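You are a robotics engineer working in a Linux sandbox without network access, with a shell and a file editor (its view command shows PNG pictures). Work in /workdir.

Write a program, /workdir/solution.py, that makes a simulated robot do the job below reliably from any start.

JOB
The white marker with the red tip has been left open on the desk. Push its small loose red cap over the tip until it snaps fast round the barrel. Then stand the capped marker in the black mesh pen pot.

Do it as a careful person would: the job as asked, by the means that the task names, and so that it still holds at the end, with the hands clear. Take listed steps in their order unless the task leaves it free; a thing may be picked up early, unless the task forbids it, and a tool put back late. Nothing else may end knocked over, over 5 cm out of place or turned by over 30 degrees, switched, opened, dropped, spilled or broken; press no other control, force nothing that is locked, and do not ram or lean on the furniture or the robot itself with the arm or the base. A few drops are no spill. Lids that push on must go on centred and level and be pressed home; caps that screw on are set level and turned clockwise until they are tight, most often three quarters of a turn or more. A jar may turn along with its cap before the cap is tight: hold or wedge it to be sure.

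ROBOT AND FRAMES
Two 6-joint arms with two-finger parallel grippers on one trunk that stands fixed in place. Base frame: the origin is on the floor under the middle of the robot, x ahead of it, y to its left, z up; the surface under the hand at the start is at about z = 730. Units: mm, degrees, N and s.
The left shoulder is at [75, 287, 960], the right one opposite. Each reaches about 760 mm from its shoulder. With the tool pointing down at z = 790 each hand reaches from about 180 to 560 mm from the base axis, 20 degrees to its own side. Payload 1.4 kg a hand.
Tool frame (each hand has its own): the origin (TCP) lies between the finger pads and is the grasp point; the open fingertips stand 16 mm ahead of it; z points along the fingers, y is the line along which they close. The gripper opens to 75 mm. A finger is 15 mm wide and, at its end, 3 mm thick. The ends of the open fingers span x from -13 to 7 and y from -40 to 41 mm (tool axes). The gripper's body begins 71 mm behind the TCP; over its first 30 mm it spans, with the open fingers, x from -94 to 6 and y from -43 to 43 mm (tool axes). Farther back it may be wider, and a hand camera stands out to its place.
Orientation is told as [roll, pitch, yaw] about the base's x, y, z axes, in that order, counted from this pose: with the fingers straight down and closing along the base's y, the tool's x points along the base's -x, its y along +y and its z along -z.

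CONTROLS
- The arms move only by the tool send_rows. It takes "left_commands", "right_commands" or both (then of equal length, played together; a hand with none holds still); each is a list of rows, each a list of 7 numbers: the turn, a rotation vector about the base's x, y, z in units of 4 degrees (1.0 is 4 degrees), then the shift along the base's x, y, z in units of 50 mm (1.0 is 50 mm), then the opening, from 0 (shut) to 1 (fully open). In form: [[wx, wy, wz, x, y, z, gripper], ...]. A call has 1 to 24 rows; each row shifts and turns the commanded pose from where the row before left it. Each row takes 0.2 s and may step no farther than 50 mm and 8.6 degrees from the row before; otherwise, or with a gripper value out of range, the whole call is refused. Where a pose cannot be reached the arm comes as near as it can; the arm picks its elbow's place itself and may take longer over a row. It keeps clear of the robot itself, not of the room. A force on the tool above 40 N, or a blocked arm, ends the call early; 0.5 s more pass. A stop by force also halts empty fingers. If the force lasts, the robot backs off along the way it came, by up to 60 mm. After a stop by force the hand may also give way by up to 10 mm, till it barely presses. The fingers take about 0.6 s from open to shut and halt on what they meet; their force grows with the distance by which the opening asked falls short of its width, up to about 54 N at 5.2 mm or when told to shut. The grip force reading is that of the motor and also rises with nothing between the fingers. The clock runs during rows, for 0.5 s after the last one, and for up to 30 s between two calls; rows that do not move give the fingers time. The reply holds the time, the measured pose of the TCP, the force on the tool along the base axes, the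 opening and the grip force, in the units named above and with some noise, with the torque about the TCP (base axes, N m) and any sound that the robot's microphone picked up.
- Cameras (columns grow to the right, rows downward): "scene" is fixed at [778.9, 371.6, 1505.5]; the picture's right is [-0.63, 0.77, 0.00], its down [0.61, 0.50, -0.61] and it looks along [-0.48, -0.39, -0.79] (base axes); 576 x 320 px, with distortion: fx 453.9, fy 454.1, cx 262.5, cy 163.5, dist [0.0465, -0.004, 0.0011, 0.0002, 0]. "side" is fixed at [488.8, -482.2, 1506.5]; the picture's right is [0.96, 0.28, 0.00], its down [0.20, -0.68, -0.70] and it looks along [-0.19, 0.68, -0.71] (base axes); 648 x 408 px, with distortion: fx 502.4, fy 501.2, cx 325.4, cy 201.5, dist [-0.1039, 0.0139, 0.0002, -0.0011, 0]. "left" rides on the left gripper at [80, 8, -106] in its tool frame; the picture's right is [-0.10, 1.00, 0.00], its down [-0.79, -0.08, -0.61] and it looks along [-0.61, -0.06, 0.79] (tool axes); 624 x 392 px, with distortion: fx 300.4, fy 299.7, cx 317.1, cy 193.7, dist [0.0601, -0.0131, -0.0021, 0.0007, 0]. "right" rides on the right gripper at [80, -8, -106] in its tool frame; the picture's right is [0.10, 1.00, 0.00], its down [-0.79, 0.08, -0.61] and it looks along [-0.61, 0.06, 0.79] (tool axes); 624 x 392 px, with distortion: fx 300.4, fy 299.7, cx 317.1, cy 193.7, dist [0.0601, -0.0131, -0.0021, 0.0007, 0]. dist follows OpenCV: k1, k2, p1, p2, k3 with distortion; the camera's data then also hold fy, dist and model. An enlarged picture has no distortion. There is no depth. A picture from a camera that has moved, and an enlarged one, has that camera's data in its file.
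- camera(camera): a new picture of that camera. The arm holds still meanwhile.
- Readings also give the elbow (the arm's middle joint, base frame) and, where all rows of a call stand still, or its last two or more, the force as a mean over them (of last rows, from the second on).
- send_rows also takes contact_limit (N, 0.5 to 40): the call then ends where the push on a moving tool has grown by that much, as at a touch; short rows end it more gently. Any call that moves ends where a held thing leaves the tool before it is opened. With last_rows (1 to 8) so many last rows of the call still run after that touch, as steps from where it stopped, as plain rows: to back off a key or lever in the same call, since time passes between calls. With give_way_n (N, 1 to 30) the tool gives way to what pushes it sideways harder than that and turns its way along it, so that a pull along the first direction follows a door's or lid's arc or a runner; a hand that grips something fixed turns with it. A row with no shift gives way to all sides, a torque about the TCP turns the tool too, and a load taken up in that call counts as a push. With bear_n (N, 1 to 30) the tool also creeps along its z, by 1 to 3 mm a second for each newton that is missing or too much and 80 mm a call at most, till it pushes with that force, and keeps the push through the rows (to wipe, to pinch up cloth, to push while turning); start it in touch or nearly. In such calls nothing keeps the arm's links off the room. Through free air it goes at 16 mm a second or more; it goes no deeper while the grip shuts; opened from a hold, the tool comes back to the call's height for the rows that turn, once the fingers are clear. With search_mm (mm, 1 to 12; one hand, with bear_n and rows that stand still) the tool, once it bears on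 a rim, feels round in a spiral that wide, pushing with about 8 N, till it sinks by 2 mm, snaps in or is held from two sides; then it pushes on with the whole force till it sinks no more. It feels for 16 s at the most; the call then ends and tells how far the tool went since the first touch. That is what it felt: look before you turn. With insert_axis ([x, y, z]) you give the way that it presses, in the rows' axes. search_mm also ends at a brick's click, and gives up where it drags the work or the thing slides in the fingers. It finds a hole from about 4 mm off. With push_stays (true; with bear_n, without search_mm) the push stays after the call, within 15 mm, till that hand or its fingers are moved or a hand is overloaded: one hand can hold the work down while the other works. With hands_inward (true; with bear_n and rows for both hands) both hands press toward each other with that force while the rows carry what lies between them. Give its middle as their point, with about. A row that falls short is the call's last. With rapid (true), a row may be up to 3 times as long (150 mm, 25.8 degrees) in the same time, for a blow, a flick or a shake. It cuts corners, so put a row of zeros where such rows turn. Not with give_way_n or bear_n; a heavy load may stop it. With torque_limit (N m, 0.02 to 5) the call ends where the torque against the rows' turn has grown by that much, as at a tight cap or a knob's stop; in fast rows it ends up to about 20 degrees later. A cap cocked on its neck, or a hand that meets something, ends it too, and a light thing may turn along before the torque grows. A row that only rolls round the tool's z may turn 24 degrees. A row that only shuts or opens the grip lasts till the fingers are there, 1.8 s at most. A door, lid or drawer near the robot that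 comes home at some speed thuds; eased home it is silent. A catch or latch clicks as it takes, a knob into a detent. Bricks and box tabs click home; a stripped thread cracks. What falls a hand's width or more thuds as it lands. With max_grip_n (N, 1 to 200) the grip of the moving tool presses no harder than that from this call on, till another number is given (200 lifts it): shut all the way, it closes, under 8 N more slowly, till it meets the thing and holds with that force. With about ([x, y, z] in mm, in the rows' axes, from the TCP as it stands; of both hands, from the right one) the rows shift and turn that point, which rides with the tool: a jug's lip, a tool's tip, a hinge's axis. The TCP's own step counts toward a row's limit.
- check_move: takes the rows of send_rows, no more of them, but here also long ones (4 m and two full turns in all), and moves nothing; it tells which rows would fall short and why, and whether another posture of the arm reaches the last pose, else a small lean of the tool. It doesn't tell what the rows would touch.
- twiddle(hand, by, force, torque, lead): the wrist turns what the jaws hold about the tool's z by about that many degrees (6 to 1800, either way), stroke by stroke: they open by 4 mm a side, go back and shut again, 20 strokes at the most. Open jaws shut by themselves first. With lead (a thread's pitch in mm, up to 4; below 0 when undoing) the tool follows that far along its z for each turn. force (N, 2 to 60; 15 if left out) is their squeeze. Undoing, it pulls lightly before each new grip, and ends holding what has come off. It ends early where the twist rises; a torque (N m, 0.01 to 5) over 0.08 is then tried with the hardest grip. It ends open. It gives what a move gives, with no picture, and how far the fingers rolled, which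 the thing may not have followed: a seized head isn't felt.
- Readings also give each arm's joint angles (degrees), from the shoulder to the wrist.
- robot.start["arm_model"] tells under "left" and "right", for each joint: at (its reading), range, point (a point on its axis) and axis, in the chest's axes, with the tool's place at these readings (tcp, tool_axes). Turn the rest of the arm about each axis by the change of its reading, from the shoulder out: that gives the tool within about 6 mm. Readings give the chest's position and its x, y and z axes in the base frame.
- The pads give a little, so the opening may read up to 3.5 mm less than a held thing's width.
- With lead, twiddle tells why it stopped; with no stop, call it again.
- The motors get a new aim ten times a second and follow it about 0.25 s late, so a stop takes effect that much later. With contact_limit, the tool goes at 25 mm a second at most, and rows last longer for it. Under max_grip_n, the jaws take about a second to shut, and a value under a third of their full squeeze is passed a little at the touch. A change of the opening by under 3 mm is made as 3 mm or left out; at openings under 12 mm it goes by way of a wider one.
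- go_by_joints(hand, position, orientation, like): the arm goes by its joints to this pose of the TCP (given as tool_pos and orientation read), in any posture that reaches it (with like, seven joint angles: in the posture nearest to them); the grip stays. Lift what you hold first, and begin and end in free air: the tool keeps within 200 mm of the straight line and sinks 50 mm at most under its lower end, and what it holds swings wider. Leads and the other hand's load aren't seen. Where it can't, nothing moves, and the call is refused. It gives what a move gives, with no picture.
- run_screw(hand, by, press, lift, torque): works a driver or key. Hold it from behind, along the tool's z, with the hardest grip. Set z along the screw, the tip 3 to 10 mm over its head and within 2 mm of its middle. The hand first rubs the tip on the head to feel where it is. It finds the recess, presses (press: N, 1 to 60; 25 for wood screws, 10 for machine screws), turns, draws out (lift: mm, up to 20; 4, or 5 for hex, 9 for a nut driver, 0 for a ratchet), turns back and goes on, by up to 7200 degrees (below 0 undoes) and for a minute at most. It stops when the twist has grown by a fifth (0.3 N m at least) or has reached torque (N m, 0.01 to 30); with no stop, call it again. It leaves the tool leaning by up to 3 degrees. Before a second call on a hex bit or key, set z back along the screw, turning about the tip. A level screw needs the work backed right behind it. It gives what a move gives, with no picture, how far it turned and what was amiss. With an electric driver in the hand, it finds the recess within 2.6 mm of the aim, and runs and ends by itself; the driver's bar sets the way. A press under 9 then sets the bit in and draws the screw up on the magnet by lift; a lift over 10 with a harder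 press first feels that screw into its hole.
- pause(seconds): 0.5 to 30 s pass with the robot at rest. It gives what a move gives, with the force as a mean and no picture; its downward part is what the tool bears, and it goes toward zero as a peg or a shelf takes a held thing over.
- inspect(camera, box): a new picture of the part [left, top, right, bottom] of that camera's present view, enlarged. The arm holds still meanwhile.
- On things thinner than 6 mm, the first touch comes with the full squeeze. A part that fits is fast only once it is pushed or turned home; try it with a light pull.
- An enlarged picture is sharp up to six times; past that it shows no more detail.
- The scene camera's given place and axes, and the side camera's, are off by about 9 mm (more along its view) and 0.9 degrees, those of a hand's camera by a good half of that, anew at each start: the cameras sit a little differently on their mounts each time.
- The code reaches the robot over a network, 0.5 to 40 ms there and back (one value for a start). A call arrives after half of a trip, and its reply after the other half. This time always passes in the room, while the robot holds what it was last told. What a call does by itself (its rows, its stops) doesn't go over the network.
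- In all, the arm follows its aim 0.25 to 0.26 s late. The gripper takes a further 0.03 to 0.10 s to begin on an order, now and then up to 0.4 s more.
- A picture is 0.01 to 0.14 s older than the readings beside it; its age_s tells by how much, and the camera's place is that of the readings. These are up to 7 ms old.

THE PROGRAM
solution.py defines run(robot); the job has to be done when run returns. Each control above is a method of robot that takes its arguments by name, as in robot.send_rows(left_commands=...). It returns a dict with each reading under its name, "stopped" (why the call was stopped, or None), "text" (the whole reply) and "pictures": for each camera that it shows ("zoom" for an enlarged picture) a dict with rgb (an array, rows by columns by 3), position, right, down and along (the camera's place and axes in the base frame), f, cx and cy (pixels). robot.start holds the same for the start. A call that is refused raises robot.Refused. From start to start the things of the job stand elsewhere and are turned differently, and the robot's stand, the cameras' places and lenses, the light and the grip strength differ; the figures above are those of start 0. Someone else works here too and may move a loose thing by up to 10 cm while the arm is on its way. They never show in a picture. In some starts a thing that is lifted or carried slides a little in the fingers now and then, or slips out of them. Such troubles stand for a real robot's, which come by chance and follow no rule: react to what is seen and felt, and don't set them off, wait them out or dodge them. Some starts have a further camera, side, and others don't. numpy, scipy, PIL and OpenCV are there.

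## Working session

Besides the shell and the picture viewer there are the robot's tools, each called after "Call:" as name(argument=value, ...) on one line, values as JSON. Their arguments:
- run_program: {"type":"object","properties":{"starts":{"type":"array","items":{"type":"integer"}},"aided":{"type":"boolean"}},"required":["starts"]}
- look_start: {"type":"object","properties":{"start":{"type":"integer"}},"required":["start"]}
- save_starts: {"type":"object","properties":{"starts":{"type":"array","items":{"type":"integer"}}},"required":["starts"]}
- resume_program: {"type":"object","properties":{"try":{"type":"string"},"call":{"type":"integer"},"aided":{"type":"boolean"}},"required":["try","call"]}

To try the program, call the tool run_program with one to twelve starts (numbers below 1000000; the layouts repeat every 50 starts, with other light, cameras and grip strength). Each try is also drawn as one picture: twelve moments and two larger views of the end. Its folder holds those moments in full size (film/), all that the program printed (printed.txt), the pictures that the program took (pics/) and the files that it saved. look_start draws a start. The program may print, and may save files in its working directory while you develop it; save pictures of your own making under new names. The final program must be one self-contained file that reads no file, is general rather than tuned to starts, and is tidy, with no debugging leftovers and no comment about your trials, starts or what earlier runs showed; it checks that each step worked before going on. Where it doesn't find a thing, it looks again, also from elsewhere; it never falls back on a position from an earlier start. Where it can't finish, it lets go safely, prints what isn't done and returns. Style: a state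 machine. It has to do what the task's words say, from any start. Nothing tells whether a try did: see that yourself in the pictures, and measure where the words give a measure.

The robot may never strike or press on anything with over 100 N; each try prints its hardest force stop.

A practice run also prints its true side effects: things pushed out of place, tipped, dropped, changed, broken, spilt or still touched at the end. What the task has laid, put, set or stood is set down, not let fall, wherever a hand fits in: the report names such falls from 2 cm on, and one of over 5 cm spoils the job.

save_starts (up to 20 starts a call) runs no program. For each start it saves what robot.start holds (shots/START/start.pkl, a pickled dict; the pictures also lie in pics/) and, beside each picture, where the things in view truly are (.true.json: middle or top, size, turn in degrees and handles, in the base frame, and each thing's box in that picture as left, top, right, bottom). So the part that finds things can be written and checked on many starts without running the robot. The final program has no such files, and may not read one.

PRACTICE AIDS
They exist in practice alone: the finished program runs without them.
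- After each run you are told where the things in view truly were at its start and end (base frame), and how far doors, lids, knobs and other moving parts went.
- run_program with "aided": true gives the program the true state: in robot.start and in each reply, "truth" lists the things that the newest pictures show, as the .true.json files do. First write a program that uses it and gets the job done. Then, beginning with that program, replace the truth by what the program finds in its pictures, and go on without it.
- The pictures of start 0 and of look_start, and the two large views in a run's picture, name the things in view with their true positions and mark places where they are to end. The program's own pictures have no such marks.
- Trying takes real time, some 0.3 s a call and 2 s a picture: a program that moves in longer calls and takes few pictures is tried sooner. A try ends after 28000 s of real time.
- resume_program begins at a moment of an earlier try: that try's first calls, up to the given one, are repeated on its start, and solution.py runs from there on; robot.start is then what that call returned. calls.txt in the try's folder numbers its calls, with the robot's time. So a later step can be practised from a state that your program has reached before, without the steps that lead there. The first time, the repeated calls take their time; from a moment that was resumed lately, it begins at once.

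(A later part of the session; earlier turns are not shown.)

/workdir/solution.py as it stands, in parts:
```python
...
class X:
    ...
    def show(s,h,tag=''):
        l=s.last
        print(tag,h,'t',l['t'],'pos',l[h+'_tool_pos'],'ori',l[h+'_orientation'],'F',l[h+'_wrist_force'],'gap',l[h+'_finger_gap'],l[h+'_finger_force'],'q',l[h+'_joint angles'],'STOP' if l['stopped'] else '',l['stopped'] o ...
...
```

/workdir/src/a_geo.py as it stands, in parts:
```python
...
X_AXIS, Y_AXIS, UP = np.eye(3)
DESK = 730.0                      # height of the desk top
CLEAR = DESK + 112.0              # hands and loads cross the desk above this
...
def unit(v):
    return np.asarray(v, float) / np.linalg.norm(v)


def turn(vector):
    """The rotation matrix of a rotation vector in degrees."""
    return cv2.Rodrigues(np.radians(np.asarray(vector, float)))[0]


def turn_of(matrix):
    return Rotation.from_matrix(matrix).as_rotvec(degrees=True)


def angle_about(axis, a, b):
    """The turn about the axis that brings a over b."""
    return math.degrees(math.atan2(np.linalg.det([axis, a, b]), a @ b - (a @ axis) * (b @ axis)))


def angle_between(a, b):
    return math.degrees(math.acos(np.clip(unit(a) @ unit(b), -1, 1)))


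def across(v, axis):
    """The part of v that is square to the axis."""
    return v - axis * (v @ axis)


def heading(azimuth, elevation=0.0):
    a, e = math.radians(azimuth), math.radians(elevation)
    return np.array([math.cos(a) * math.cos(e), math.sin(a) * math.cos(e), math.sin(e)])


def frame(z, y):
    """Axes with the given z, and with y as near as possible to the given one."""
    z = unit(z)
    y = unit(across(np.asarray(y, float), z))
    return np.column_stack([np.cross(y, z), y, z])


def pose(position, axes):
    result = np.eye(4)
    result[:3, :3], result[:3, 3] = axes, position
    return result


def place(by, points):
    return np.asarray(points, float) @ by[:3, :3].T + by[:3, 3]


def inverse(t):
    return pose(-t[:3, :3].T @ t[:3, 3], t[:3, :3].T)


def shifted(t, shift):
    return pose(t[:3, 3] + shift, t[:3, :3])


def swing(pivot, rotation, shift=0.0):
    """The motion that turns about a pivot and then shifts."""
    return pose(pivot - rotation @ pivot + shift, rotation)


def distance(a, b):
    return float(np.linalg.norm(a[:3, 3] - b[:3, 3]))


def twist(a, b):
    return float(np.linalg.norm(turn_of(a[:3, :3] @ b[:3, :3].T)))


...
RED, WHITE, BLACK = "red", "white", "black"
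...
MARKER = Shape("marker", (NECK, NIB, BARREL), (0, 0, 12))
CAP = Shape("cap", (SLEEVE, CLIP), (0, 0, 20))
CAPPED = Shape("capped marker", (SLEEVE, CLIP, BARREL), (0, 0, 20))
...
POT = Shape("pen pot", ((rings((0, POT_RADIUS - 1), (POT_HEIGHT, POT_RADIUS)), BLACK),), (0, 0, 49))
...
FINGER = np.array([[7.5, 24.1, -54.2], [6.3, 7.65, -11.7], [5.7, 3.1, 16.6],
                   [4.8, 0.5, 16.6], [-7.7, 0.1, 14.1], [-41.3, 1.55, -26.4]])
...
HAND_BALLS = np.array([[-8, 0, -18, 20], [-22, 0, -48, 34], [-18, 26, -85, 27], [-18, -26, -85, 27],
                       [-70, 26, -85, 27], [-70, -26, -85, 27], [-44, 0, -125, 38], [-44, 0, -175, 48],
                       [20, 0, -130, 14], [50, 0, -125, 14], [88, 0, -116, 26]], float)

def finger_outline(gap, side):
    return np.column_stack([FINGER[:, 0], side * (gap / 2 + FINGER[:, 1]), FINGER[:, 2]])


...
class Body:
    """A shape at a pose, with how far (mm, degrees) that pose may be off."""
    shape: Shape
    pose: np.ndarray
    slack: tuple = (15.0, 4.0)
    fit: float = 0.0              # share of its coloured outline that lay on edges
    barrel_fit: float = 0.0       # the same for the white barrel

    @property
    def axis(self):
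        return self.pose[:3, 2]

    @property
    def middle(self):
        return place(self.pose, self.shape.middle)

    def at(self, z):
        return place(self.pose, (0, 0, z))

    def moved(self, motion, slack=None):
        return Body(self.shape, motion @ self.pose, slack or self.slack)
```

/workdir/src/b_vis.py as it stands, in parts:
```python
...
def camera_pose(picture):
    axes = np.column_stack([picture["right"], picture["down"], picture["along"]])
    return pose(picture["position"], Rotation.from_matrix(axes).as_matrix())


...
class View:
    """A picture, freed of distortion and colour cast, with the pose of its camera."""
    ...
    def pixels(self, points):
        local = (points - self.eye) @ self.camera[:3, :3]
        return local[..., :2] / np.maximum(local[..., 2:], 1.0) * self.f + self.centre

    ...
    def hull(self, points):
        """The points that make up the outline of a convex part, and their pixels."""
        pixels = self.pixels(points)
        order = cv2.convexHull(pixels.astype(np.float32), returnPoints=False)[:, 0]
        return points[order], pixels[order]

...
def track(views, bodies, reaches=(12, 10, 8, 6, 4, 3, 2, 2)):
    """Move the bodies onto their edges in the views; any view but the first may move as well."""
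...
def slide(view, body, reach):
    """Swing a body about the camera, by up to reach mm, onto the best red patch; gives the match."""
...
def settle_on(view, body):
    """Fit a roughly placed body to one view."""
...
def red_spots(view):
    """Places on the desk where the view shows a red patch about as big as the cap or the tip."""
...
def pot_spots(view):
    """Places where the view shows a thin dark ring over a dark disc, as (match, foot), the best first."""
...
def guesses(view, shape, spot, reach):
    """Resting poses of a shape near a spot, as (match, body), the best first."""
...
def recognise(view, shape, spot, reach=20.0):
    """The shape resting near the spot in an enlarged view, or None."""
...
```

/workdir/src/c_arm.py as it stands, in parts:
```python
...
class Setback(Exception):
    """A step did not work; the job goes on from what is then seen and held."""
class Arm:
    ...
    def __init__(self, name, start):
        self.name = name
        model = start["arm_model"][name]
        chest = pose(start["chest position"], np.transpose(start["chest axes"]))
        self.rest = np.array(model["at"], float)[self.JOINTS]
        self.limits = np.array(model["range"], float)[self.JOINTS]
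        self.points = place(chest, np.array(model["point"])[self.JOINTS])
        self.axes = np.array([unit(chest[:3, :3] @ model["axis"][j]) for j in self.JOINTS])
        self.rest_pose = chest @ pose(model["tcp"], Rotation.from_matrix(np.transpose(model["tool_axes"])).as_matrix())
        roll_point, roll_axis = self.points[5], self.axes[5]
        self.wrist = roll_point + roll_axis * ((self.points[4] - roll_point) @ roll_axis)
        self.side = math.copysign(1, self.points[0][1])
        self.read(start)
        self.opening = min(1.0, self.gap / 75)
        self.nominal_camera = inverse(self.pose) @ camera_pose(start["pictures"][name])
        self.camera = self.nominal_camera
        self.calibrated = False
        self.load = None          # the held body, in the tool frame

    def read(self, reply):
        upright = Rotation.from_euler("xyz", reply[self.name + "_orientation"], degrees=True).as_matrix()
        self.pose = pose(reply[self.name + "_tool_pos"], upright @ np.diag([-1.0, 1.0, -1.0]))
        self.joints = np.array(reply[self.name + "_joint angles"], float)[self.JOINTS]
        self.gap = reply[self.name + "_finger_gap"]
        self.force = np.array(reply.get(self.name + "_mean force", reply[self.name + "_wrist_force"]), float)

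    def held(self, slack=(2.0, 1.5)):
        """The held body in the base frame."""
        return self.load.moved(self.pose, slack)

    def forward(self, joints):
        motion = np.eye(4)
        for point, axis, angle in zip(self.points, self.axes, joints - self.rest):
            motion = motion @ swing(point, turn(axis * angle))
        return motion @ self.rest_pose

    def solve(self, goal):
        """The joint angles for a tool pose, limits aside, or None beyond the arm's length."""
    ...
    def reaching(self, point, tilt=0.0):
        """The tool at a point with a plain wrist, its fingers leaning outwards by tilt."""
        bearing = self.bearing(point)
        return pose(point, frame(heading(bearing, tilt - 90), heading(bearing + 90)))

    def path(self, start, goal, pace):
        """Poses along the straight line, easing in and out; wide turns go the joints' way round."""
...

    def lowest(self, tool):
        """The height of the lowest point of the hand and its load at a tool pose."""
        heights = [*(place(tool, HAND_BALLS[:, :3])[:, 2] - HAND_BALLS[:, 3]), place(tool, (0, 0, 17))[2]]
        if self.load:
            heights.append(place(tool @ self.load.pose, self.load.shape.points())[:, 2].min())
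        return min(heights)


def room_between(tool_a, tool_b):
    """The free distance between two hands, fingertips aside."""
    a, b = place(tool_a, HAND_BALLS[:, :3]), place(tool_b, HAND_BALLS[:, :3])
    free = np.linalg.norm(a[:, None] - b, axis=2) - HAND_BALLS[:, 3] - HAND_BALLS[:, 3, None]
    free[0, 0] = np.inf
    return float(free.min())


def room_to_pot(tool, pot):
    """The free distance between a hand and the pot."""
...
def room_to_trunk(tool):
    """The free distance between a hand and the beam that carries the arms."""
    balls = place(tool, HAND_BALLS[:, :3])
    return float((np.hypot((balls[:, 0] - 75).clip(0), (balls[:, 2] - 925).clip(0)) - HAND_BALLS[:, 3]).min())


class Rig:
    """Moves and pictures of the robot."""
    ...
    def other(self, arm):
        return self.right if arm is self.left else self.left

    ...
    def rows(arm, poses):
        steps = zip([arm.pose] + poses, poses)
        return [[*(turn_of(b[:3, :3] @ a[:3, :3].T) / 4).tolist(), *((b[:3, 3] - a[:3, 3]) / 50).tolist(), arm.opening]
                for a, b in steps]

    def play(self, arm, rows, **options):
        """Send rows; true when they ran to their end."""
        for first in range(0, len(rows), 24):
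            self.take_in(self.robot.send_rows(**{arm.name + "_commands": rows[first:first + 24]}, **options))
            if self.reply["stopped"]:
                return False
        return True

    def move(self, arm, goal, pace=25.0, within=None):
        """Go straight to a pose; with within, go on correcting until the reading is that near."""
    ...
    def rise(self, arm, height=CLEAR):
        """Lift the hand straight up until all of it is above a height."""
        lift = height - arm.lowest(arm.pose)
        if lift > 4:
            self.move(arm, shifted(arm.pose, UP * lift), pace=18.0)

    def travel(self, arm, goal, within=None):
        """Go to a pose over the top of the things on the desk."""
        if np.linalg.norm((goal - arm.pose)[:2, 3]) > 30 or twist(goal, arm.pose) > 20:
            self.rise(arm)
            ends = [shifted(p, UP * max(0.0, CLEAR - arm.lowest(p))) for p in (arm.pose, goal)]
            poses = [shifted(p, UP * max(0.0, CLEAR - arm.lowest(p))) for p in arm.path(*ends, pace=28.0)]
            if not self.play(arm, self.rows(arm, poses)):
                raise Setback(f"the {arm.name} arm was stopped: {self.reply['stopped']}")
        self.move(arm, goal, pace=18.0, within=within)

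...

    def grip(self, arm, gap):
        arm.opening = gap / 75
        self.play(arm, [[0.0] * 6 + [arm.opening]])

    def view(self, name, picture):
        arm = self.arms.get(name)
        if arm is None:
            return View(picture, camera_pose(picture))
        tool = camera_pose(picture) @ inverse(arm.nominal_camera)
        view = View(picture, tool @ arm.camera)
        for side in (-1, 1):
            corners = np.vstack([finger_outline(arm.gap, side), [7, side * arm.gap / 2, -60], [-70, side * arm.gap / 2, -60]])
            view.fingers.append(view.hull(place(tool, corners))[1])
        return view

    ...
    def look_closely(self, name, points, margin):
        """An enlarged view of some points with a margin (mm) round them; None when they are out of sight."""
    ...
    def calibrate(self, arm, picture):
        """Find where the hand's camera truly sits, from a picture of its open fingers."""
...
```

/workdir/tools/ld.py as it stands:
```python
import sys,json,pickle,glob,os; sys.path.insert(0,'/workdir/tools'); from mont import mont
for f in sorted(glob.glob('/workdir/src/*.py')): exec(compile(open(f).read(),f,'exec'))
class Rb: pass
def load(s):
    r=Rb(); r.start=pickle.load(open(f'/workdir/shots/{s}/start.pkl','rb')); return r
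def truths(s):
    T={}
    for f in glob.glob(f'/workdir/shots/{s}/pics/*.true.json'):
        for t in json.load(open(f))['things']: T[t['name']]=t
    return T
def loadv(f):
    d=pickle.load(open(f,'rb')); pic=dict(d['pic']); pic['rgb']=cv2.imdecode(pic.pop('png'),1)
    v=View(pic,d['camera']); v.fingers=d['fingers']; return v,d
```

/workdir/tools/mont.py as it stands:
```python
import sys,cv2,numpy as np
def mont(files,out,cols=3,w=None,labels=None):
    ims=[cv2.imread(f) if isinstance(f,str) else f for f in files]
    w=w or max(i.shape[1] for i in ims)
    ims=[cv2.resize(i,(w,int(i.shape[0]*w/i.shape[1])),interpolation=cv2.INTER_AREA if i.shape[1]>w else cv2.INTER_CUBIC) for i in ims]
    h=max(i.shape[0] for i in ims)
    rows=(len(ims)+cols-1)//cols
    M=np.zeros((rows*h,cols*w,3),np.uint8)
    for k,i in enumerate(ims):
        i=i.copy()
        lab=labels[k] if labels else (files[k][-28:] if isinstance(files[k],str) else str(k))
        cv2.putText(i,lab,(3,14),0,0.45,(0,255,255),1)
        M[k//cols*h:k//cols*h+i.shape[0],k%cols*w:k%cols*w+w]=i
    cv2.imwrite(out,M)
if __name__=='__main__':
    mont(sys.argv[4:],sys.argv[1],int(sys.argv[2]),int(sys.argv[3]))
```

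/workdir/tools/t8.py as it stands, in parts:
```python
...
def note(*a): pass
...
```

```bash
cd /workdir && python3 - <<'EOF'
s=open('src/a_geo.py').read()
s=s.replace('''    def at(self, z):''','''    @property
    def standing(self):
        return abs(self.axis[2]) > 0.7

    def at(self, z):''')
open('src/a_geo.py','w').write(s)
s=open('src/c_arm.py').read()
old=s[s.index('    def travel(self'):s.index('    def grip(self')]
new='''    def make_way(self, arm, poses):
        """Move a hand aside until it is clear of the other hand's poses."""
        aside = shifted(arm.pose, UP * max(0.0, CLEAR - arm.lowest(arm.pose)))
        if min(room_between(arm.pose, p) for p in poses) > 20:
            return
        while min(room_between(aside, p) for p in poses) < 45:
            aside = shifted(aside, Y_AXIS * arm.side * 20)
        if arm.ease(aside) < 5:
            aside = arm.reaching(np.array([380.0, 300.0 * arm.side, 900.0]))
        self.cross(arm, self.route(arm, aside))

    def route(self, arm, goal):
        """Poses that lead over the things on the desk to a place above the goal."""
        def lifted(tool):
            return shifted(tool, UP * max(0.0, CLEAR - arm.lowest(tool)))
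        return [lifted(p) for p in arm.path(lifted(arm.pose), lifted(goal), pace=28.0)]

    def cross(self, arm, route):
        self.rise(arm)
        if not self.play(arm, self.rows(arm, route)):
            raise Setback(f"the {arm.name} arm was stopped: {self.reply['stopped']}")

    def travel(self, arm, goal, within=None):
        """Go to a pose over the top of the things on the desk, with the other hand out of the way."""
        route = self.route(arm, goal)
        self.make_way(self.other(arm), route + [goal])
        self.cross(arm, route)
        if within or distance(route[-1], goal) > 1:
            self.move(arm, goal, pace=18.0, within=within)

'''
s=s.replace(old,new)
open('src/c_arm.py','w').write(s)
EOF
cat > src/d_plan.py <<'EOF'
# ---------------------------------------------------------------- planning

PAD_X = -1.0                      # tool x of the middle of the pads
DIP = 6.5                         # how far the fingertips reach below a lying thing's axis
OPENING = 40.0


@dataclass(frozen=True, eq=False)
class Grip:
    """A way to take a thing that rests on the desk."""
    station: float                # where the pads meet it, along its axis
    side: np.ndarray              # level direction from the thing to the hand's camera
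    lean: float                   # how far the fingers point away from that side

    def tool(self, body):
        sin, cos = math.sin(math.radians(self.lean)), math.cos(math.radians(self.lean))
        if body.standing:
            up = body.axis * np.sign(body.axis[2])
            side, depth = unit(across(self.side, up)), 0.0
        else:
            up, side = unit(across(UP, body.axis)), body.axis * np.sign(body.axis @ self.side)
            depth = (((FINGER[:, 0] - PAD_X) * sin + FINGER[:, 2] * cos).max() - DIP) / cos
        axes = frame(-up * cos - side * sin, np.cross(side, up))
        return pose(body.at(self.station) - axes @ (PAD_X, 0, depth), axes)

    def hover(self, body, height):
        """The tool above its grip, drawn back as far as the camera needs to see the thing well."""
        tool = shifted(self.tool(body), UP * height)
        off_centre = place(inverse(tool), body.middle)[0] - 10
        return shifted(tool, unit(across(self.side, UP)) * max(0.0, off_centre) * height / 120)


def comfort(arm, tool, pot):
    """Room of a tool pose to the joints' limits, the pot and the trunk: 1 is ample, below 0 too little."""
    ease = (arm.ease(tool) - 5) / 15
    if ease < 0:
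        return ease
    return min(1.0, ease, (room_to_pot(tool, pot) - 10) / 30, room_to_trunk(tool) / 20)


def working_grips(body):
    """The grips from which the job can go on, the preferred ones first."""
    if body.shape is MARKER:
        return [Grip(-17, body.axis, lean) for lean in (0, 10, 20, -10, 30, -20)]
    if body.shape is CAPPED:
        return [Grip(25, -body.axis, lean) for lean in (-20, -10, 0)]
    if not body.standing:
        return [Grip(28, -body.axis, lean) for lean in (-30, -20, -10, 0)]
    clip = angle_about(UP, X_AXIS, body.pose[:3, 0])
    return [Grip(30, heading(clip + half + off), lean)
            for off in (0, -15, 15, -30, 30, -90, 90) for lean in (20, 30, 10) for half in (0, 180)]


def best_grip(arm, body, grips, pot):
    """The most comfortable of some grips, as (comfort, grip)."""
    def rate(grip):
        return min(comfort(arm, grip.tool(body), pot), comfort(arm, grip.hover(body, 120), pot))
    return max(((rate(grip), grip) for grip in grips), key=lambda entry: entry[0])


def meeting(left, right, home, pot):
    """Tool poses of both hands with the cap home on the marker, where the cameras look from two sides."""
    def ways(arm, spot, axis, run_up):
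        for roll in range(0, 360, 15):
            tool = pose(spot, turn(axis * roll) @ frame(axis, UP)) @ inverse(arm.load.pose)
            rating = comfort(arm, tool, pot)
            if rating > 0 and run_up:
                rating = min(rating, comfort(arm, shifted(tool, axis * run_up), pot))
            if rating > 0 and arm.lowest(tool) > DESK + 80:
                yield rating, tool, unit(across(place(tool, arm.camera[:3, 3]) - spot, axis))

    best = (0.0, None, None)
    for offset in ((50, -15, 125), (50, -15, 150), (0, -40, 150), (60, -70, 170)):
        spot = np.append(home[:2], DESK) + offset
        for azimuth, elevation in itertools.product(range(165, 300, 15), (15, 30, 45)):
            axis = heading(azimuth, elevation)
            lefts = list(ways(left, spot, axis, 0))
            for (a, tool_a, eye_a), (b, tool_b, eye_b) in itertools.product(
                    lefts, ways(right, spot, axis, 110) if lefts else ()):
                rating = min(a, b) * (1 - (eye_a @ eye_b) ** 2)
                if rating > best[0]:
                    rating *= min(1.0, (room_between(tool_a, tool_b) - 8) / 20)
                    best = max(best, (rating, tool_a, tool_b), key=lambda entry: entry[0])
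        if best[0] > 0.8:
            break
    note("meeting", round(best[0], 2), spot, None if best[1] is None else ((best[1] @ left.load.pose)[:3, 2].round(2), left.solve(best[1]).round(), right.solve(best[2]).round(), round(room_between(*best[1:]))))  #dbg
    return best[1:]


EOF
cat > src/e_job.py <<'EOF'
# --------------------------------------------------------------------- job

class Job:
    """The job as a state machine: each state is a method that returns the next one."""

    def __init__(self, robot):
        self.rig = Rig(robot)
        self.left, self.right = self.rig.left, self.rig.right
        self.pot = None           # the middle of the pot's foot
        self.home = None          # where the marker lay: a free patch of the desk
        self.leads = {}           # rough places of things, by shape

    # ---- finding

    def search(self, shape, views):
        """Find a shape on the desk from plain views, checking the likeliest spots closely."""
        leads = [(guesses(view, shape, spot, 8)[0][0], name, spot)
                 for name, view in views.items() for spot in red_spots(view)]
        for match, name, spot in sorted(leads, key=lambda lead: -lead[0])[:6]:
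            view = self.rig.look_closely(name, spot, 45 if shape is CAP else 90) if match > 0.35 else None
            body = view and recognise(view, shape, spot)
            show("search", view, [body])  #dbg
            if body:
                return body
        return None

    def search_pot(self, views):
        leads = [(match, name, spot) for name, view in views.items() for match, spot in pot_spots(view)]
        for match, name, spot in sorted(leads, key=lambda lead: -lead[0])[:4]:
            pot = Body(POT, pose(spot, np.eye(3)), (25.0, 3.0))
            view = self.rig.look_closely(name, place(pot.pose, POT.points()), 15)
            if view:
                track([view], [pot])
                show("pot", view, [pot])  #dbg
                if pot.fit > 0.5:
                    return pot
        return None

    def sight(self, arm, body, reach):
        """Where a thing is, from a close view of where it is thought to be; None if it is not there."""
        view = self.rig.look_closely(arm.name, place(body.pose, body.shape.points(RED)), reach + 10)
        if view is None:
            return None
        seen = body.moved(np.eye(4))
        slide(view, seen, reach)
        seen = settle_on(view, seen)
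        show("sight", view, [seen])  #dbg
        note("sight", body.shape.name, round(seen.fit, 2), round(seen.barrel_fit, 2), "moved", (seen.middle - body.middle).round(1), round(angle_between(seen.axis, body.axis), 1), "in tool", place(inverse(arm.pose), seen.pose[:3, 3]).round(1), (arm.pose[:3, :3].T @ seen.axis).round(3))  #dbg
        return seen if seen.fit > 0.55 and angle_between(seen.axis, body.axis) < 15 else None

    # ---- taking

    def take(self, arm, body):
        """Take a thing from the desk, looking at it anew at every stage of the way down."""
        rig = self.rig
        arm.opening = OPENING / 75
        rating, grip = best_grip(arm, body, working_grips(body), self.pot)
        note("grip", round(rating, 2), grip)  #dbg
        rig.travel(arm, grip.hover(body, 120))
        view = rig.look_closely(arm.name, body.middle, 130)
        body = self.search(body.shape, {arm.name: view})
        if body is None:
            raise Setback("gone")
        rating, grip = best_grip(arm, body, working_grips(body), self.pot)
        note("grip", round(rating, 2), grip)  #dbg
        for height, reach in ((60, 20), (20, 12), (0, 8), (0, 6), (0, 6)):
            rig.move(arm, grip.hover(body, height), pace=18.0, within=None if height > 30 else 1.5)
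            body.slack = (reach / 2, 3.0)
            body = self.sight(arm, body, reach)
            if body is None:
                raise Setback("gone")
            miss = place(inverse(arm.pose), grip.tool(body)[:3, 3])
            note("miss", height, miss.round(1), round(twist(arm.pose, grip.tool(body)), 1), "F", arm.force)  #dbg
            if height == 0 and np.abs(miss).max() < 2.0:
                break
        rig.grip(arm, 0)
        note("gap", arm.gap, rig.reply[arm.name + "_finger_force"])  #dbg
        if not 14 < arm.gap < 24:
            raise Setback("missed")
        arm.load = shifted_to_pads(body.moved(inverse(arm.pose)), grip.station)
        rig.rise(arm)
        seen = self.sight(arm, arm.held(), 8)
        if seen:
            arm.load = seen.moved(inverse(arm.pose))

    # ---- states

    def survey(self):
        rig = self.rig
        pictures = rig.robot.start["pictures"]
        for arm in rig.arms.values():
            rig.calibrate(arm, pictures[arm.name])
        views = {name: rig.view(name, picture) for name, picture in pictures.items()}
        self.leads = {shape: self.search(shape, views) for shape in (MARKER, CAP)}
        self.pot = self.search_pot(views).at(0)
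        self.home = self.leads[MARKER].at(-31)
        note("survey", self.home.round(), self.leads[CAP].middle.round(), self.pot.round())  #dbg
        return self.take_cap

    def take_cap(self):
        self.take(self.right, self.leads[CAP])
        return self.take_marker

    def take_marker(self):
        self.take(self.left, self.leads[MARKER])
        return self.line_up

    def sight_pair(self, names):
        """Both held parts from close views of the joint, tracked together."""
        marker, cap = self.left.held((3.0, 2.0)), self.right.held((3.0, 2.0))
        points = np.vstack([place(marker.pose, MARKER.points(RED)), marker.at(-25), place(cap.pose, CAP.points())])
        views = [self.rig.look_closely(name, points, 20) for name in names]
        return views, marker, cap

    def line_up(self):
        rig, left, right = self.rig, self.left, self.right
        tool_left, tool_right = meeting(left, right, self.home, self.pot)
        axis = (tool_left @ left.load.pose)[:3, 2]
        rig.travel(right, shifted(tool_right, axis * 110))
        rig.travel(left, tool_left, within=3)
        rig.move(right, shifted(tool_right, axis * 75), within=3)
        view = rig.look_closely("right", np.vstack([place(left.held().pose, MARKER.points(RED)), left.held().at(-30), right.held().at(0), right.held().at(40)]), 35)
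        marker, cap = left.held((15.0, 6.0)), right.held((2.0, 2.0))
        show("pre", view, [marker, cap])  #dbg
        slide(view, marker, 35)
        track([view], [marker, cap])
        show("first", view, [marker, cap])  #dbg
        return None


def shifted_to_pads(load, station):
    return load.moved(pose((0, -load.at(station)[1], 0), np.eye(3)))


def run(robot):
    state = Job(robot).survey
    while state:
        note("==", state.__name__)  #dbg
        state = state()


EOF
cat > build.py <<'EOF'
import sys,glob,re
final='final' in sys.argv
out=''
for f in sorted(glob.glob('/workdir/src/*.py')): out+=open(f).read().rstrip('\n')+'\n\n\n'
if final:
    out=''.join(l for l in out.splitlines(True) if not l.rstrip().endswith('#dbg'))
    out=re.sub(r'\n{4,}','\n\n\n',out)
out=out.rstrip('\n')+'\n'
compile(out,'solution.py','exec')
open('/workdir/solution.py','w').write(out); print(len(out.splitlines()),'lines')
EOF
python3 build.py
```

```text
1039 lines
```

Call:
run_program(starts=[0], aided=true)

```text
start 0: the program crashed; ended at 26 s after 29 calls; force stops 0; side effects: work marker/cap is still touched; picture: runs/008_start0/film.png
truly, at the start (base frame, mm): marker middle [317.0, 29.0, 739.0], turned -90.0 degrees; pen pot middle [565.0, 198.0, 779.0], turned -112.0 degrees; marker cap middle [400.0, -132.0, 750.0], turned -90.0 degrees; ink pad lid middle [310.0, 290.0, 742.0], turned to -0.0 degrees (shut 0.0, open 170.0); ink pad middle [314.0, 290.0, 735.0], turned -90.0 degrees; dial middle [500.0, -70.0, 778.0], turned to 0.0 degrees (shut 0.0, open 355.0); kitchen timer middle [500.0, -70.0, 747.0], turned -90.0 degrees; headphones middle [350.0, -370.0, 767.0], turned -70.0 degrees; pencil middle [530.0, -250.0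, 734.0], turned -80.0 degrees; eraser middle [510.0, -330.0, 736.0], turned -65.0 degrees
truly, at the end (base frame, mm): marker middle [317.0, 29.0, 739.0], turned -90.0 degrees; pen pot middle [565.0, 198.0, 779.0], turned -112.0 degrees; marker cap middle [394.0, -132.0, 854.0], turned -90.0 degrees; dial middle [500.0, -70.0, 778.0], turned to 0.0 degrees (shut 0.0, open 355.0); kitchen timer middle [500.0, -70.0, 747.0], turned -90.0 degrees; pencil middle [530.0, -250.0, 734.0], turned -80.0 degrees; eraser middle [510.0, -330.0, 736.0], turned -65.0 degrees; headphones middle [350.0, -370.0, 767.0], turned -70.0 degrees; ink pad lid middle [310.0, 290.0, 742.0], turned to -0.0 degrees (shut 0.0, open 170.0); ink pad middle [314.0, 290.0, 735.0], turned -90.0 degrees; hole punch lever middle [730.0, -191.0, 788.0], turned to -0.0 degrees (shut 0.0, open 16.0); stapler arm middle [711.0, -10.0, 771.0], turned to -0.0 degrees (shut 0.0, open 9.0); stapler middle [710.0, -10.0, 746.0], turned -10.0 degrees; calculator middle [620.0, -400.0, 740.0], turned -98.0 degrees; hole punch middle [740.0, -190.0, 749.0], turned -85.0 degrees; loan card middle [450.0, -550.0, 730.0], turned -90.0 degrees
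truly, parts that move: ink pad lid turns from 0 (shut) to 170 (open) degrees: -0 at the start, -0 to -0 on the way, -0 at the end; dial turns from 0 (shut) to 355 (open) degrees: 0 at the start, 0 to 0 on the way, 0 at the end; hole punch lever turns from 0 (shut) to 16 (open) degrees: -0 at the start, -0 to -0 on the way, -0 at the end; stapler arm turns from 0 (shut) to 9 (open) degrees: -0 at the start, -0 to -0 on the way, -0 at the end
6, -0.02])]
survey [315.  27. 739.] [ 397. -135.  744.] [558. 204. 729.]
== take_cap
grip 1.0 Grip(station=30, side=array([-0.03252693, -0.99947086,  0.        ]), lean=20)
recognise cap [ 394. -125.  744.] [(np.float64(0.97), np.float64(0.0), [0.02, -0.02, 1.0]), (np.float64(0.48), np.float64(0.0), [0.06, 0.99, -0.1]), (np.float64(0.54), np.float64(0.0), [-0.06, 0.99, -0.13]), (np.float64(0.08), np.float64(0.0), [0.46, 0.89, 0.01])]
grip 1.0 Grip(station=30, side=array([ 8.54566666e-04, -9.99999635e-01,  0.00000000e+00]), lean=20)
sight cap 0.98 0.0 moved [-1.1  2.  -0.5] 0.2 in tool [20.8  3.5 89.1] [-0.345 -0.005 -0.938]
miss 60 [11.4  3.4 60.9] 0.4 F [-0.2 -1.1  1.1]
sight cap 0.98 0.0 moved [ 0.5 -0.5  0.4] 0.5 in tool [17.4 -2.1 45.4] [-0.335  0.002 -0.942]
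miss 20 [ 8.3 -2.  17.1] 0.5 F [ 0.  -1.   1.9]
sight cap 0.98 0.0 moved [ 1.5 -1.3 -0.1] 0.5 in tool [ 9.4 -2.  27.1] [-0.333  0.002 -0.943]
miss 0 [ 0.4 -2.  -1.2] 0.6 F [-3.2 -1.1  0.7]
gap 17.0 54.3
sight cap 0.81 0.0 moved [-3.6 -0.5  0.5] 0.1 in tool [ 9.7  3.6 26.6] [-0.333  0.001 -0.943]
== take_marker
grip 1.0 Grip(station=-17, side=array([-0.99941267,  0.03271349,  0.01020498]), lean=0)
recognise marker [268.  19. 744.] [(np.float64(1.0), np.float64(0.55), [-1.0, -0.0, 0.0]), (np.float64(0.45), np.float64(0.0), [1.0, 0.0, 0.02]), (np.float64(0.29), np.float64(0.0), [0.93, 0.37, 0.01]), (np.float64(0.43), np.float64(0.0), [0.92, -0.38, 0.01])]
grip 1.0 Grip(station=-17, side=array([-0.9999909 , -0.00400671,  0.00146265]), lean=0)
sight marker 0.92 0.37 moved [-0.6  1.5  2.3] 0.4 in tool [ 9.9  3.4 83.3] [ 1.    -0.013 -0.012]
miss 60 [-6.3  3.5 73.4] 1.2 F [-0.1  0.6  0.9]
Traceback (most recent call last):
  File "solution.py", line 1020, in run
    state = state()
  File "solution.py", line 986, in take_marker
    self.take(self.left, self.leads[MARKER])
    ~~~~~~~~~^^^^^^^^^^^^^^^^^^^^^^^^^^^^^^^
  File "solution.py", line 948, in take
    rig.move(arm, grip.hover(body, height), pace=18.0, within=None if height > 30 else 1.5)
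    ~~~~~~~~^^^^^^^^^^^^^^^^^^^^^^^^^^^^^^^^^^^^^^^^^^^^^^^^^^^^^^^^^^^^^^^^^^^^^^^^^^^^^^^
  File "solution.py", line 712, in move
    raise Setback(f"the {arm.name} arm fell short of its aim")
<run_path>.Setback: the left arm fell short of its aim
```

```bash
cd /workdir && head -12 runs/008_start0/printed.txt | cut -c1-300; tail -8 runs/008_start0/calls.txt; python3 tools/mont.py viz/m.png 4 420 runs/008_start0/v*.jpg
```

```text
== survey
calib left [ 1.9  8.  -1.2] 0.88
calib right [-3.9  2.2 -1.9] 0.9
recognise marker [270.  27. 744.] [(np.float64(0.99), np.float64(0.78), [-1.0, 0.03, 0.01]), (np.float64(0.37), np.float64(0.0), [0.98, -0.22, 0.01]), (np.float64(0.34), np.float64(0.0), [0.98, 0.2, 0.01]), (np.float64(0.21), np.float64(0.0), [-0.92, 0.39, -0.01])]
recognise cap [ 398. -136.  744.] [(np.float64(1.0), np.float64(0.0), [0.02, -0.01, 1.0]), (np.float64(0.39), np.float64(0.0), [-0.99, 0.13, 0.0]), (np.float64(0.33), np.float64(0.0), [0.99, -0.13, -0.03]), (np.float64(0.11), np.float64(0.0), [-0.89, 0.46, -0.02])]
survey [315.  27. 739.] [ 397. -135.  744.] [558. 204. 729.]
== take_cap
grip 1.0 Grip(station=30, side=array([-0.03252693, -0.99947086,  0.        ]), lean=20)
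recognise cap [ 394. -125.  744.] [(np.float64(0.97), np.float64(0.0), [0.02, -0.02, 1.0]), (np.float64(0.48), np.float64(0.0), [0.06, 0.99, -0.1]), (np.float64(0.54), np.float64(0.0), [-0.06, 0.99, -0.13]), (np.float64(0.08), np.float64(0.0), [0.46, 0.89, 0.01])]
grip 1.0 Grip(station=30, side=array([ 8.54566666e-04, -9.99999635e-01,  0.00000000e+00]), lean=20)
sight cap 0.98 0.0 moved [-1.1  2.  -0.5] 0.2 in tool [20.8  3.5 89.1] [-0.345 -0.005 -0.938]
miss 60 [11.4  3.4 60.9] 0.4 F [-0.2 -1.1  1.1]
22 20.2 s inspect
23 21.9 s send_rows
24 21.9 s inspect
25 22.7 s send_rows
26 23.4 s send_rows
27 24.2 s send_rows
28 24.9 s send_rows
29 25.6 s send_rows
```

View /workdir/viz/m.png

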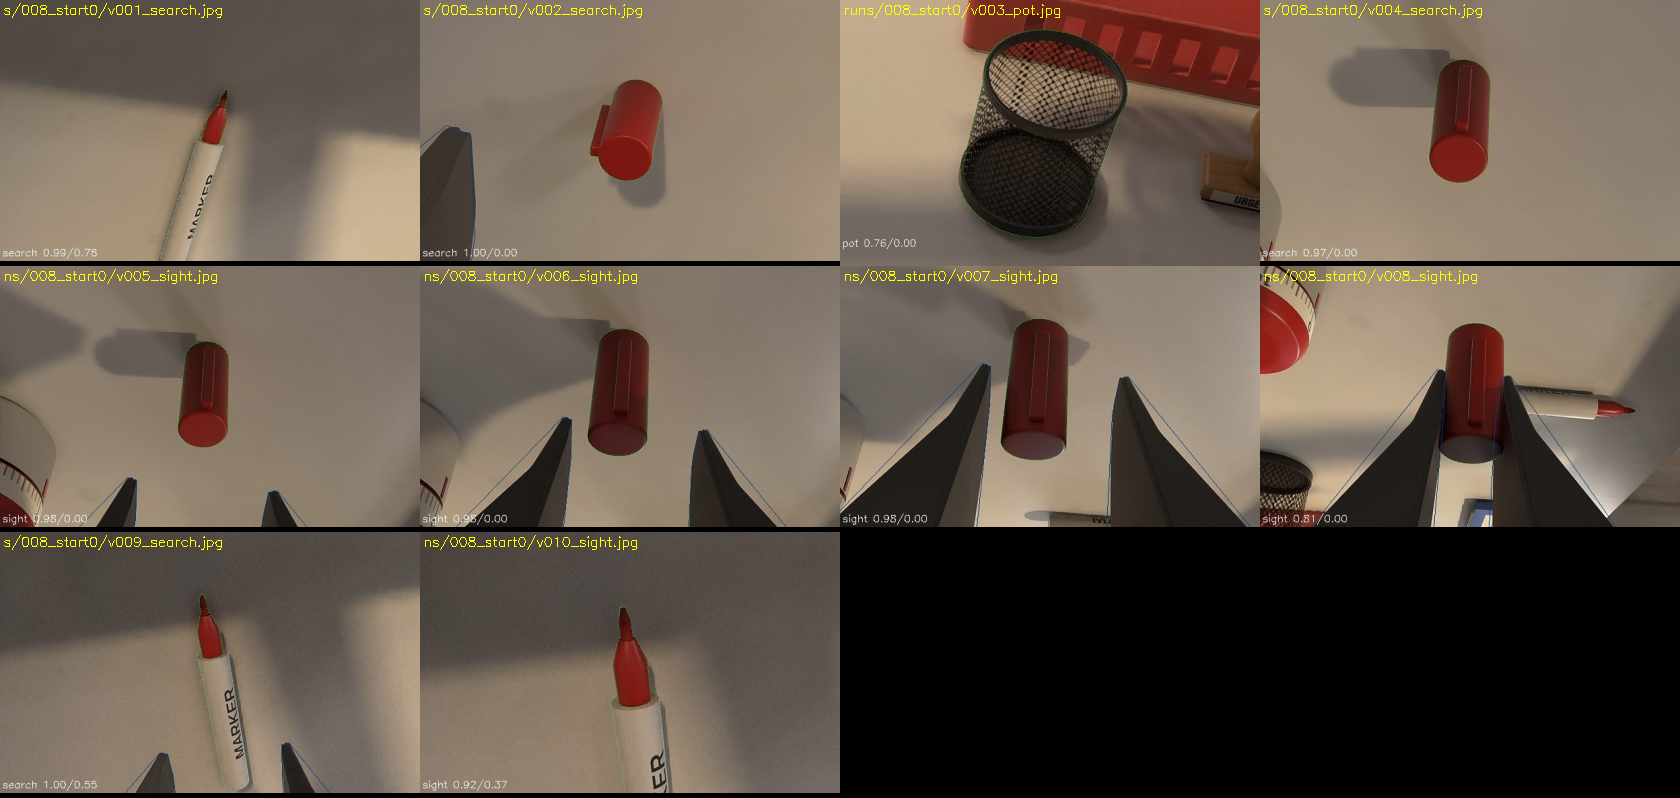

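```bash
cd /workdir && python3 tools/mont.py viz/m.png 2 800 runs/008_start0/v007*.jpg runs/008_start0/v008*.jpg runs/008_start0/film/11*.png runs/008_start0/film/10*.png
cat src/a_geo.py src/b_vis.py src/c_arm.py src/z_dbg.py > solution.py; cat >> solution.py <<'EOF'
def run(robot):
    print(robot.start['text'])
    for d in (10,20,30,50):
        print(d,robot.check_move(left_commands=[[0,0,0,0,0,-d/50,0.5]])['text'])
    r=robot.send_rows(left_commands=[[0,0,0,0,0,-0.5,0.53]]*2); print(r['text'])
    for i in range(3):
        p=robot.camera(camera='right')['pictures']['right']; r=robot.pause(seconds=0.5)
        up=Rotation.from_euler("xyz", r["right_orientation"], degrees=True).as_matrix()
        T=inverse(pose(r['right_tool_pos'],up @ np.diag([-1.0, 1.0, -1.0])))@camera_pose(p); print(T[:3,3].round(2),turn_of(T[:3,:3]).round(2))
EOF
python3 - <<'EOF'
exec(open('/workdir/tools/ld.py').read())
r=load(0); rig=Rig(r); T=rig.right.nominal_camera; print(T[:3,3].round(2),turn_of(T[:3,:3]).round(2))
EOF
```

```text
[  81.46   -9.5  -105.87] [-30.58 -27.7   81.14]
```

View /workdir/viz/m.png

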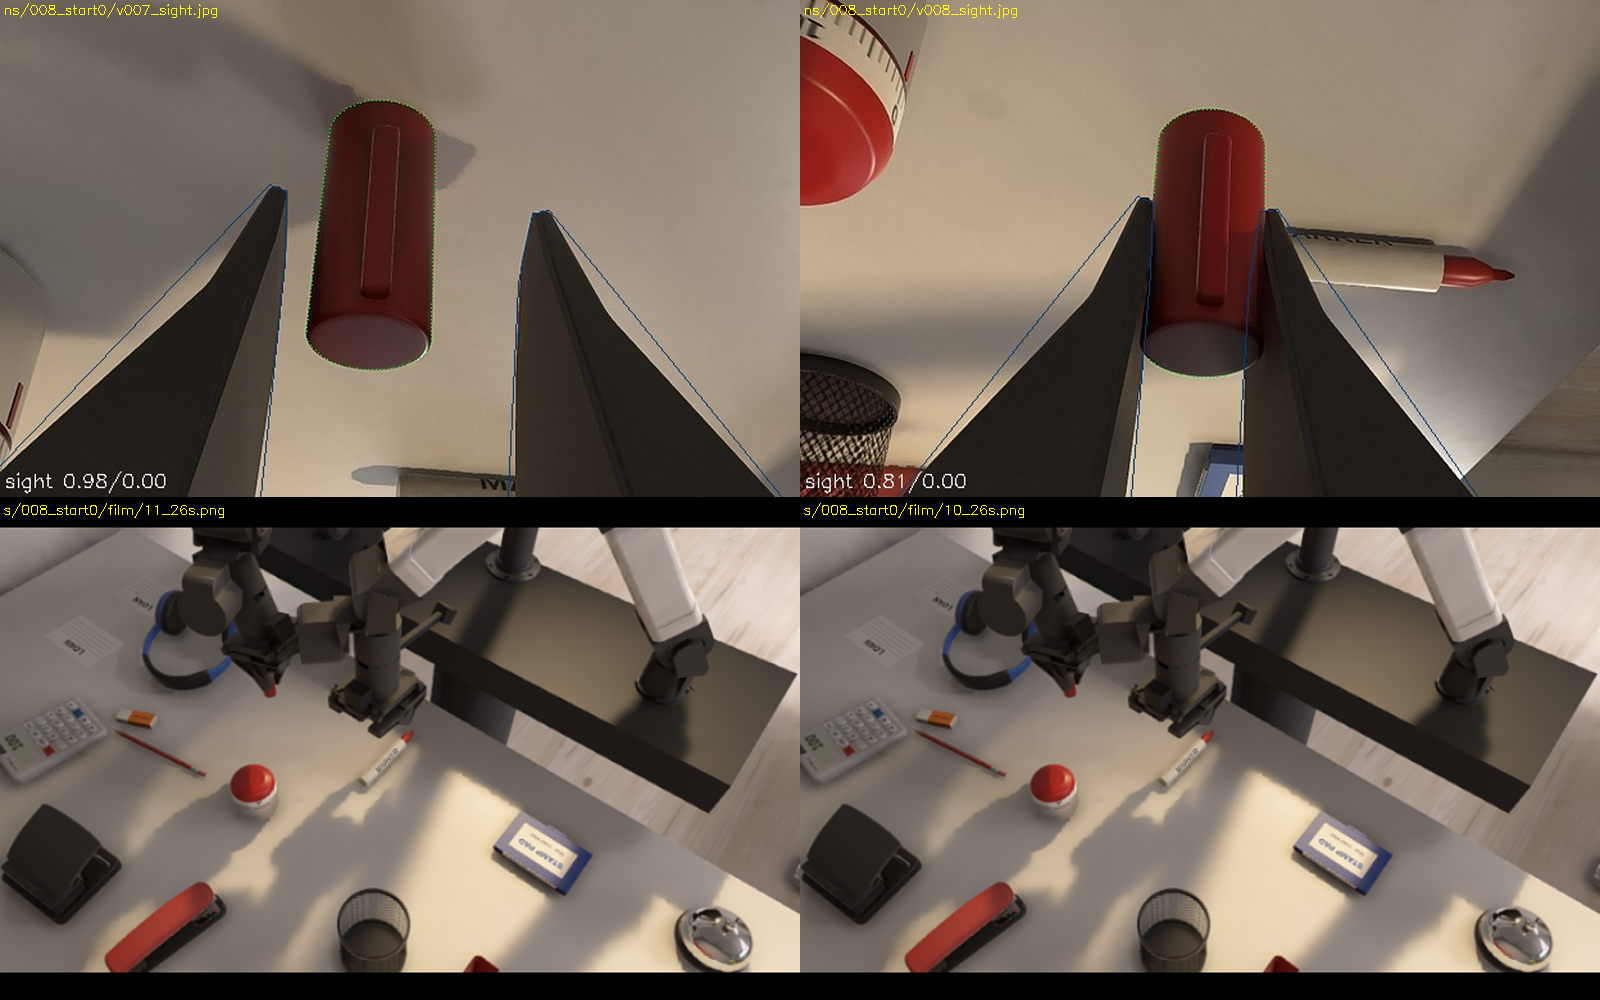

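Call:
resume_program(try="008_start0", call=23)

```text
start 0: the program ran to its end; ended at 26 s after 11 calls; force stops 0; side effects: work marker/cap is still touched; picture: runs/009_start0/film.png
truly, at the start (base frame, mm): marker middle [317.0, 29.0, 739.0], turned -90.0 degrees; pen pot middle [565.0, 198.0, 779.0], turned -112.0 degrees; marker cap middle [400.0, -132.0, 750.0], turned -90.0 degrees; ink pad lid middle [310.0, 290.0, 742.0], turned to -0.0 degrees (shut 0.0, open 170.0); ink pad middle [314.0, 290.0, 735.0], turned -90.0 degrees; dial middle [500.0, -70.0, 778.0], turned to 0.0 degrees (shut 0.0, open 355.0); kitchen timer middle [500.0, -70.0, 747.0], turned -90.0 degrees; headphones middle [350.0, -370.0, 767.0], turned -70.0 degrees; pencil middle [530.0, -250.0, 734.0], turned -80.0 degrees; eraser middle [510.0, -330.0, 736.0], turned -65.0 degrees
truly, at the end (base frame, mm): marker middle [317.0, 29.0, 739.0], turned -90.0 degrees; pen pot middle [565.0, 198.0, 779.0], turned -112.0 degrees; marker cap middle [394.0, -132.0, 854.0], turned -90.0 degrees; dial middle [500.0, -70.0, 778.0], turned to 0.0 degrees (shut 0.0, open 355.0); kitchen timer middle [500.0, -70.0, 747.0], turned -90.0 degrees; pencil middle [530.0, -250.0, 734.0], turned -80.0 degrees; eraser middle [510.0, -330.0, 736.0], turned -65.0 degrees; headphones middle [350.0, -370.0, 767.0], turned -70.0 degrees; ink pad lid middle [310.0, 290.0, 742.0], turned to -0.0 degrees (shut 0.0, open 170.0); ink pad middle [314.0, 290.0, 735.0], turned -90.0 degrees; hole punch lever middle [730.0, -191.0, 788.0], turned to -0.0 degrees (shut 0.0, open 16.0); stapler arm middle [711.0, -10.0, 771.0], turned to -0.0 degrees (shut 0.0, open 9.0);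 stapler middle [710.0, -10.0, 746.0], turned -10.0 degrees; calculator middle [620.0, -400.0, 740.0], turned -98.0 degrees; hole punch middle [740.0, -190.0, 749.0], turned -85.0 degrees; loan card middle [450.0, -550.0, 730.0], turned -90.0 degrees
truly, parts that move: ink pad lid turns from 0 (shut) to 170 (open) degrees: -0 at the start, -0 to -0 on the way, -0 at the end; dial turns from 0 (shut) to 355 (open) degrees: 0 at the start, 0 to 0 on the way, 0 at the end; hole punch lever turns from 0 (shut) to 16 (open) degrees: -0 at the start, -0 to -0 on the way, -0 at the end; stapler arm turns from 0 (shut) to 9 (open) degrees: -0 at the start, -0 to -0 on the way, -0 at the end
r arm; short by 9.0 mm and 0.0 degrees)
right_tool_pos: [393.2, -131.2, 863.1]
right_orientation: [2.5, -21.3, 89.1]
right_wrist_force: [0.0, 0.6, -1.5]
right_torque: [0.01, -0.01, -0.04]
right_finger_gap: 17.0
right_finger_force: 53.5
right_joint angles: [23.7, 24.2, 0.0, 101.3, 47.7, 69.6, -64.6]
right_elbow: [177.0, -247.9, 1201.0]
left joints allow a turn about the tool's z of: [0.0, -70.0]
chest position: [0.2, -0.1, 960.0]
chest axes: [[1.0, 0.0, 0.0], [0.0, 1.0, 0.0], [0.0, 0.0, 1.0]]
10 left hand would fall short: row 1 (row 1: the arm would meet the other arm; short by 10.0 mm and 0.0 degrees; no clear posture reaches the last pose from here; it does with the tool turned by [-15.0, 0.0, 0.0] degrees about the base axes)
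20 left hand would fall short: row 1 (row 1: the arm would meet the other arm; short by 20.0 mm and 0.0 degrees; no clear posture reaches the last pose from here; it does with the tool turned by [-15.0, 0.0, 0.0] degrees about the base axes)
30 left hand would fall short: row 1 (row 1: the arm would meet the other arm; short by 30.0 mm and 0.0 degrees; no clear posture reaches the last pose from here; it does with the tool turned by [-15.0, 0.0, 0.0] degrees about the base axes)
50 left hand would fall short: row 1 (row 1: the arm would meet the other arm; short by 50.0 mm and 0.0 degrees; no clear posture reaches the last pose from here; it does with the tool turned by [-15.0, 0.0, 0.0] degrees about the base axes)
t: 22.7
left_tool_pos: [290.5, 17.5, 825.0]
left_orientation: [-0.7, -0.3, -0.5]
left_wrist_force: [0.0, 0.7, 2.5]
left_torque: [-0.02, 0.03, -0.04]
left_finger_gap: 40.0
left_finger_force: 0.0
left_joint angles: [45.8, 33.6, 0.0, 97.1, 48.5, 89.7, 45.3]
left_elbow: [176.0, 180.9, 1180.3]
left hand out of reach, approached as far as the arm can: row 1 (row 1: the arm would meet the other arm; short by 24.0 mm and 0.0 degrees)
right_tool_pos: [393.2, -131.1, 863.1]
right_orientation: [2.5, -21.3, 89.1]
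right_wrist_force: [0.6, -0.1, -2.5]
right_torque: [-0.02, -0.01, 0.02]
right_finger_gap: 17.0
right_finger_force: 54.2
right_joint angles: [23.7, 24.2, 0.0, 101.3, 47.7, 69.6, -64.6]
right_elbow: [177.0, -247.9, 1201.0]
left joints allow a turn about the tool's z of: [0.0, -70.0]
chest position: [0.2, -0.1, 960.0]
chest axes: [[1.0, 0.0, 0.0], [0.0, 1.0, 0.0], [0.0, 0.0, 1.0]]
[  81.33   -5.86 -106.55] [-30.58 -27.77  81.18]
[  81.27   -5.86 -106.42] [-30.57 -27.78  81.17]
[  81.27   -6.04 -106.41] [-30.64 -27.73  81.2 ]
```

```bash
cd /workdir && python3 - <<'EOF'
s=open('src/c_arm.py').read()
s=s.replace('''    def lowest(self, tool):''','''    def balls(self, tool):
        """Balls (x, y, z, radius) that cover the hand, the wrist and the forearm at a tool pose."""
        balls = [np.column_stack([place(tool, HAND_BALLS[:, :3]), HAND_BALLS[:, 3]])]
        joints = self.solve(tool)
        if joints is not None:
            elbow, bend = self.points[2:4]
            forearm = place(self.motion(joints[:3]), np.linspace(elbow, bend, 6))
            motor = place(self.motion(joints[:4]), [self.wrist + self.outward * d for d in (35, 70)])
            balls.append(np.column_stack([np.vstack([forearm, motor]), np.full(8, LINK_RADIUS)]))
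        return np.vstack(balls)

    def lowest(self, tool):''')
s=s.replace('''    def forward(self, joints):
        motion = np.eye(4)
        for point, axis, angle in zip(self.points, self.axes, joints - self.rest):
            motion = motion @ swing(point, turn(axis * angle))
        return motion @ self.rest_pose
''','''    def motion(self, joints):
        """How the link behind the first so many joints has moved from the rest posture."""
        motion = np.eye(4)
        for point, axis, angle, rest in zip(self.points, self.axes, joints, self.rest):
            motion = motion @ swing(point, turn(axis * (angle - rest)))
        return motion

    def forward(self, joints):
        return self.motion(joints) @ self.rest_pose
''')
s=s.replace('''        self.side = math''','''        self.outward = unit(self.points[4] - self.wrist)
        self.side = math''')
s=s.replace('''def room_between(tool_a, tool_b):
    """The free distance between two hands, fingertips aside."""
    a, b = place(tool_a, HAND_BALLS[:, :3]), place(tool_b, HAND_BALLS[:, :3])
    free = np.linalg.norm(a[:, None] - b, axis=2) - HAND_BALLS[:, 3] - HAND_BALLS[:, 3, None]
''','''def room_between(a, b):
    """The free distance between the balls of two arms, fingertips aside."""
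    free = np.linalg.norm(a[:, None, :3] - b[:, :3], axis=2) - a[:, 3:] - b[:, 3]
''')
old=s[s.index('        aside = shifted(arm.pose, UP * max'):s.index('        if arm.ease(aside) < 5')]
s=s.replace(old,'''        swept = np.vstack([self.other(arm).balls(p) for p in poses])
        if room_between(arm.balls(arm.pose), swept) > 25:
            return
        aside = shifted(arm.pose, UP * max(0.0, CLEAR - arm.lowest(arm.pose)))
        while room_between(arm.balls(aside), swept) < 45:
            aside = shifted(aside, Y_AXIS * arm.side * 15)
''')
s=s.replace('''        tool = camera_pose(picture) @ inverse(arm.nominal_camera)
        view = View(picture, tool @ arm.camera)''','''        view = View(picture, arm.pose @ arm.camera)''').replace('view.hull(place(tool, corners))','view.hull(place(arm.pose, corners))')
open('src/c_arm.py','w').write(s)
s=open('src/a_geo.py').read()
s=s.replace('''

def finger_outline''','''LINK_RADIUS = 45.0


def finger_outline''').replace("float)\nLINK","float)\nLINK")
open('src/a_geo.py','w').write(s)
s=open('src/d_plan.py').read()
s=s.replace("yield rating, tool, unit(","yield rating, tool, arm.balls(tool), unit(").replace("(a, tool_a, eye_a), (b, tool_b, eye_b)","(a, tool_a, balls_a, eye_a), (b, tool_b, balls_b, eye_b)").replace("room_between(tool_a, tool_b)","room_between(balls_a, balls_b)").replace("room_between(*best[1:])","room_between(left.balls(best[1]), right.balls(best[2]))")
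open('src/d_plan.py','w').write(s)
EOF
python3 - <<'EOF'
exec(open('/workdir/tools/ld.py').read())
ims=[]
for s in (0,1,2,5):
    r=load(s); rig=Rig(r); v=rig.view('side',r.start['pictures']['side']); im=cv2.resize(v.raw[...,::-1].copy(),None,fx=1.3,fy=1.3)
    for a in rig.arms.values():
        for b in a.balls(a.pose):
            p=v.pixels(b[:3])*1.3; cv2.circle(im,tuple(int(x) for x in p),int(1.3*b[3]*v.f/v.depth(b[:3])),(0,255,0),1)
    ims.append(im)
mont(ims,'viz/m.png',2)
r=load(0); rig=Rig(r)
def P(p,o): return pose(p,Rotation.from_euler("xyz", o, degrees=True).as_matrix()@np.diag([-1.,1,-1]))
print(room_between(rig.left.balls(P([290.5,17.5,825],[-.7,-.3,-.5])),rig.right.balls(P([393.2,-131.1,863.1],[2.5,-21.3,89.1]))))
EOF
```

```text
-1.2781077992042214
```

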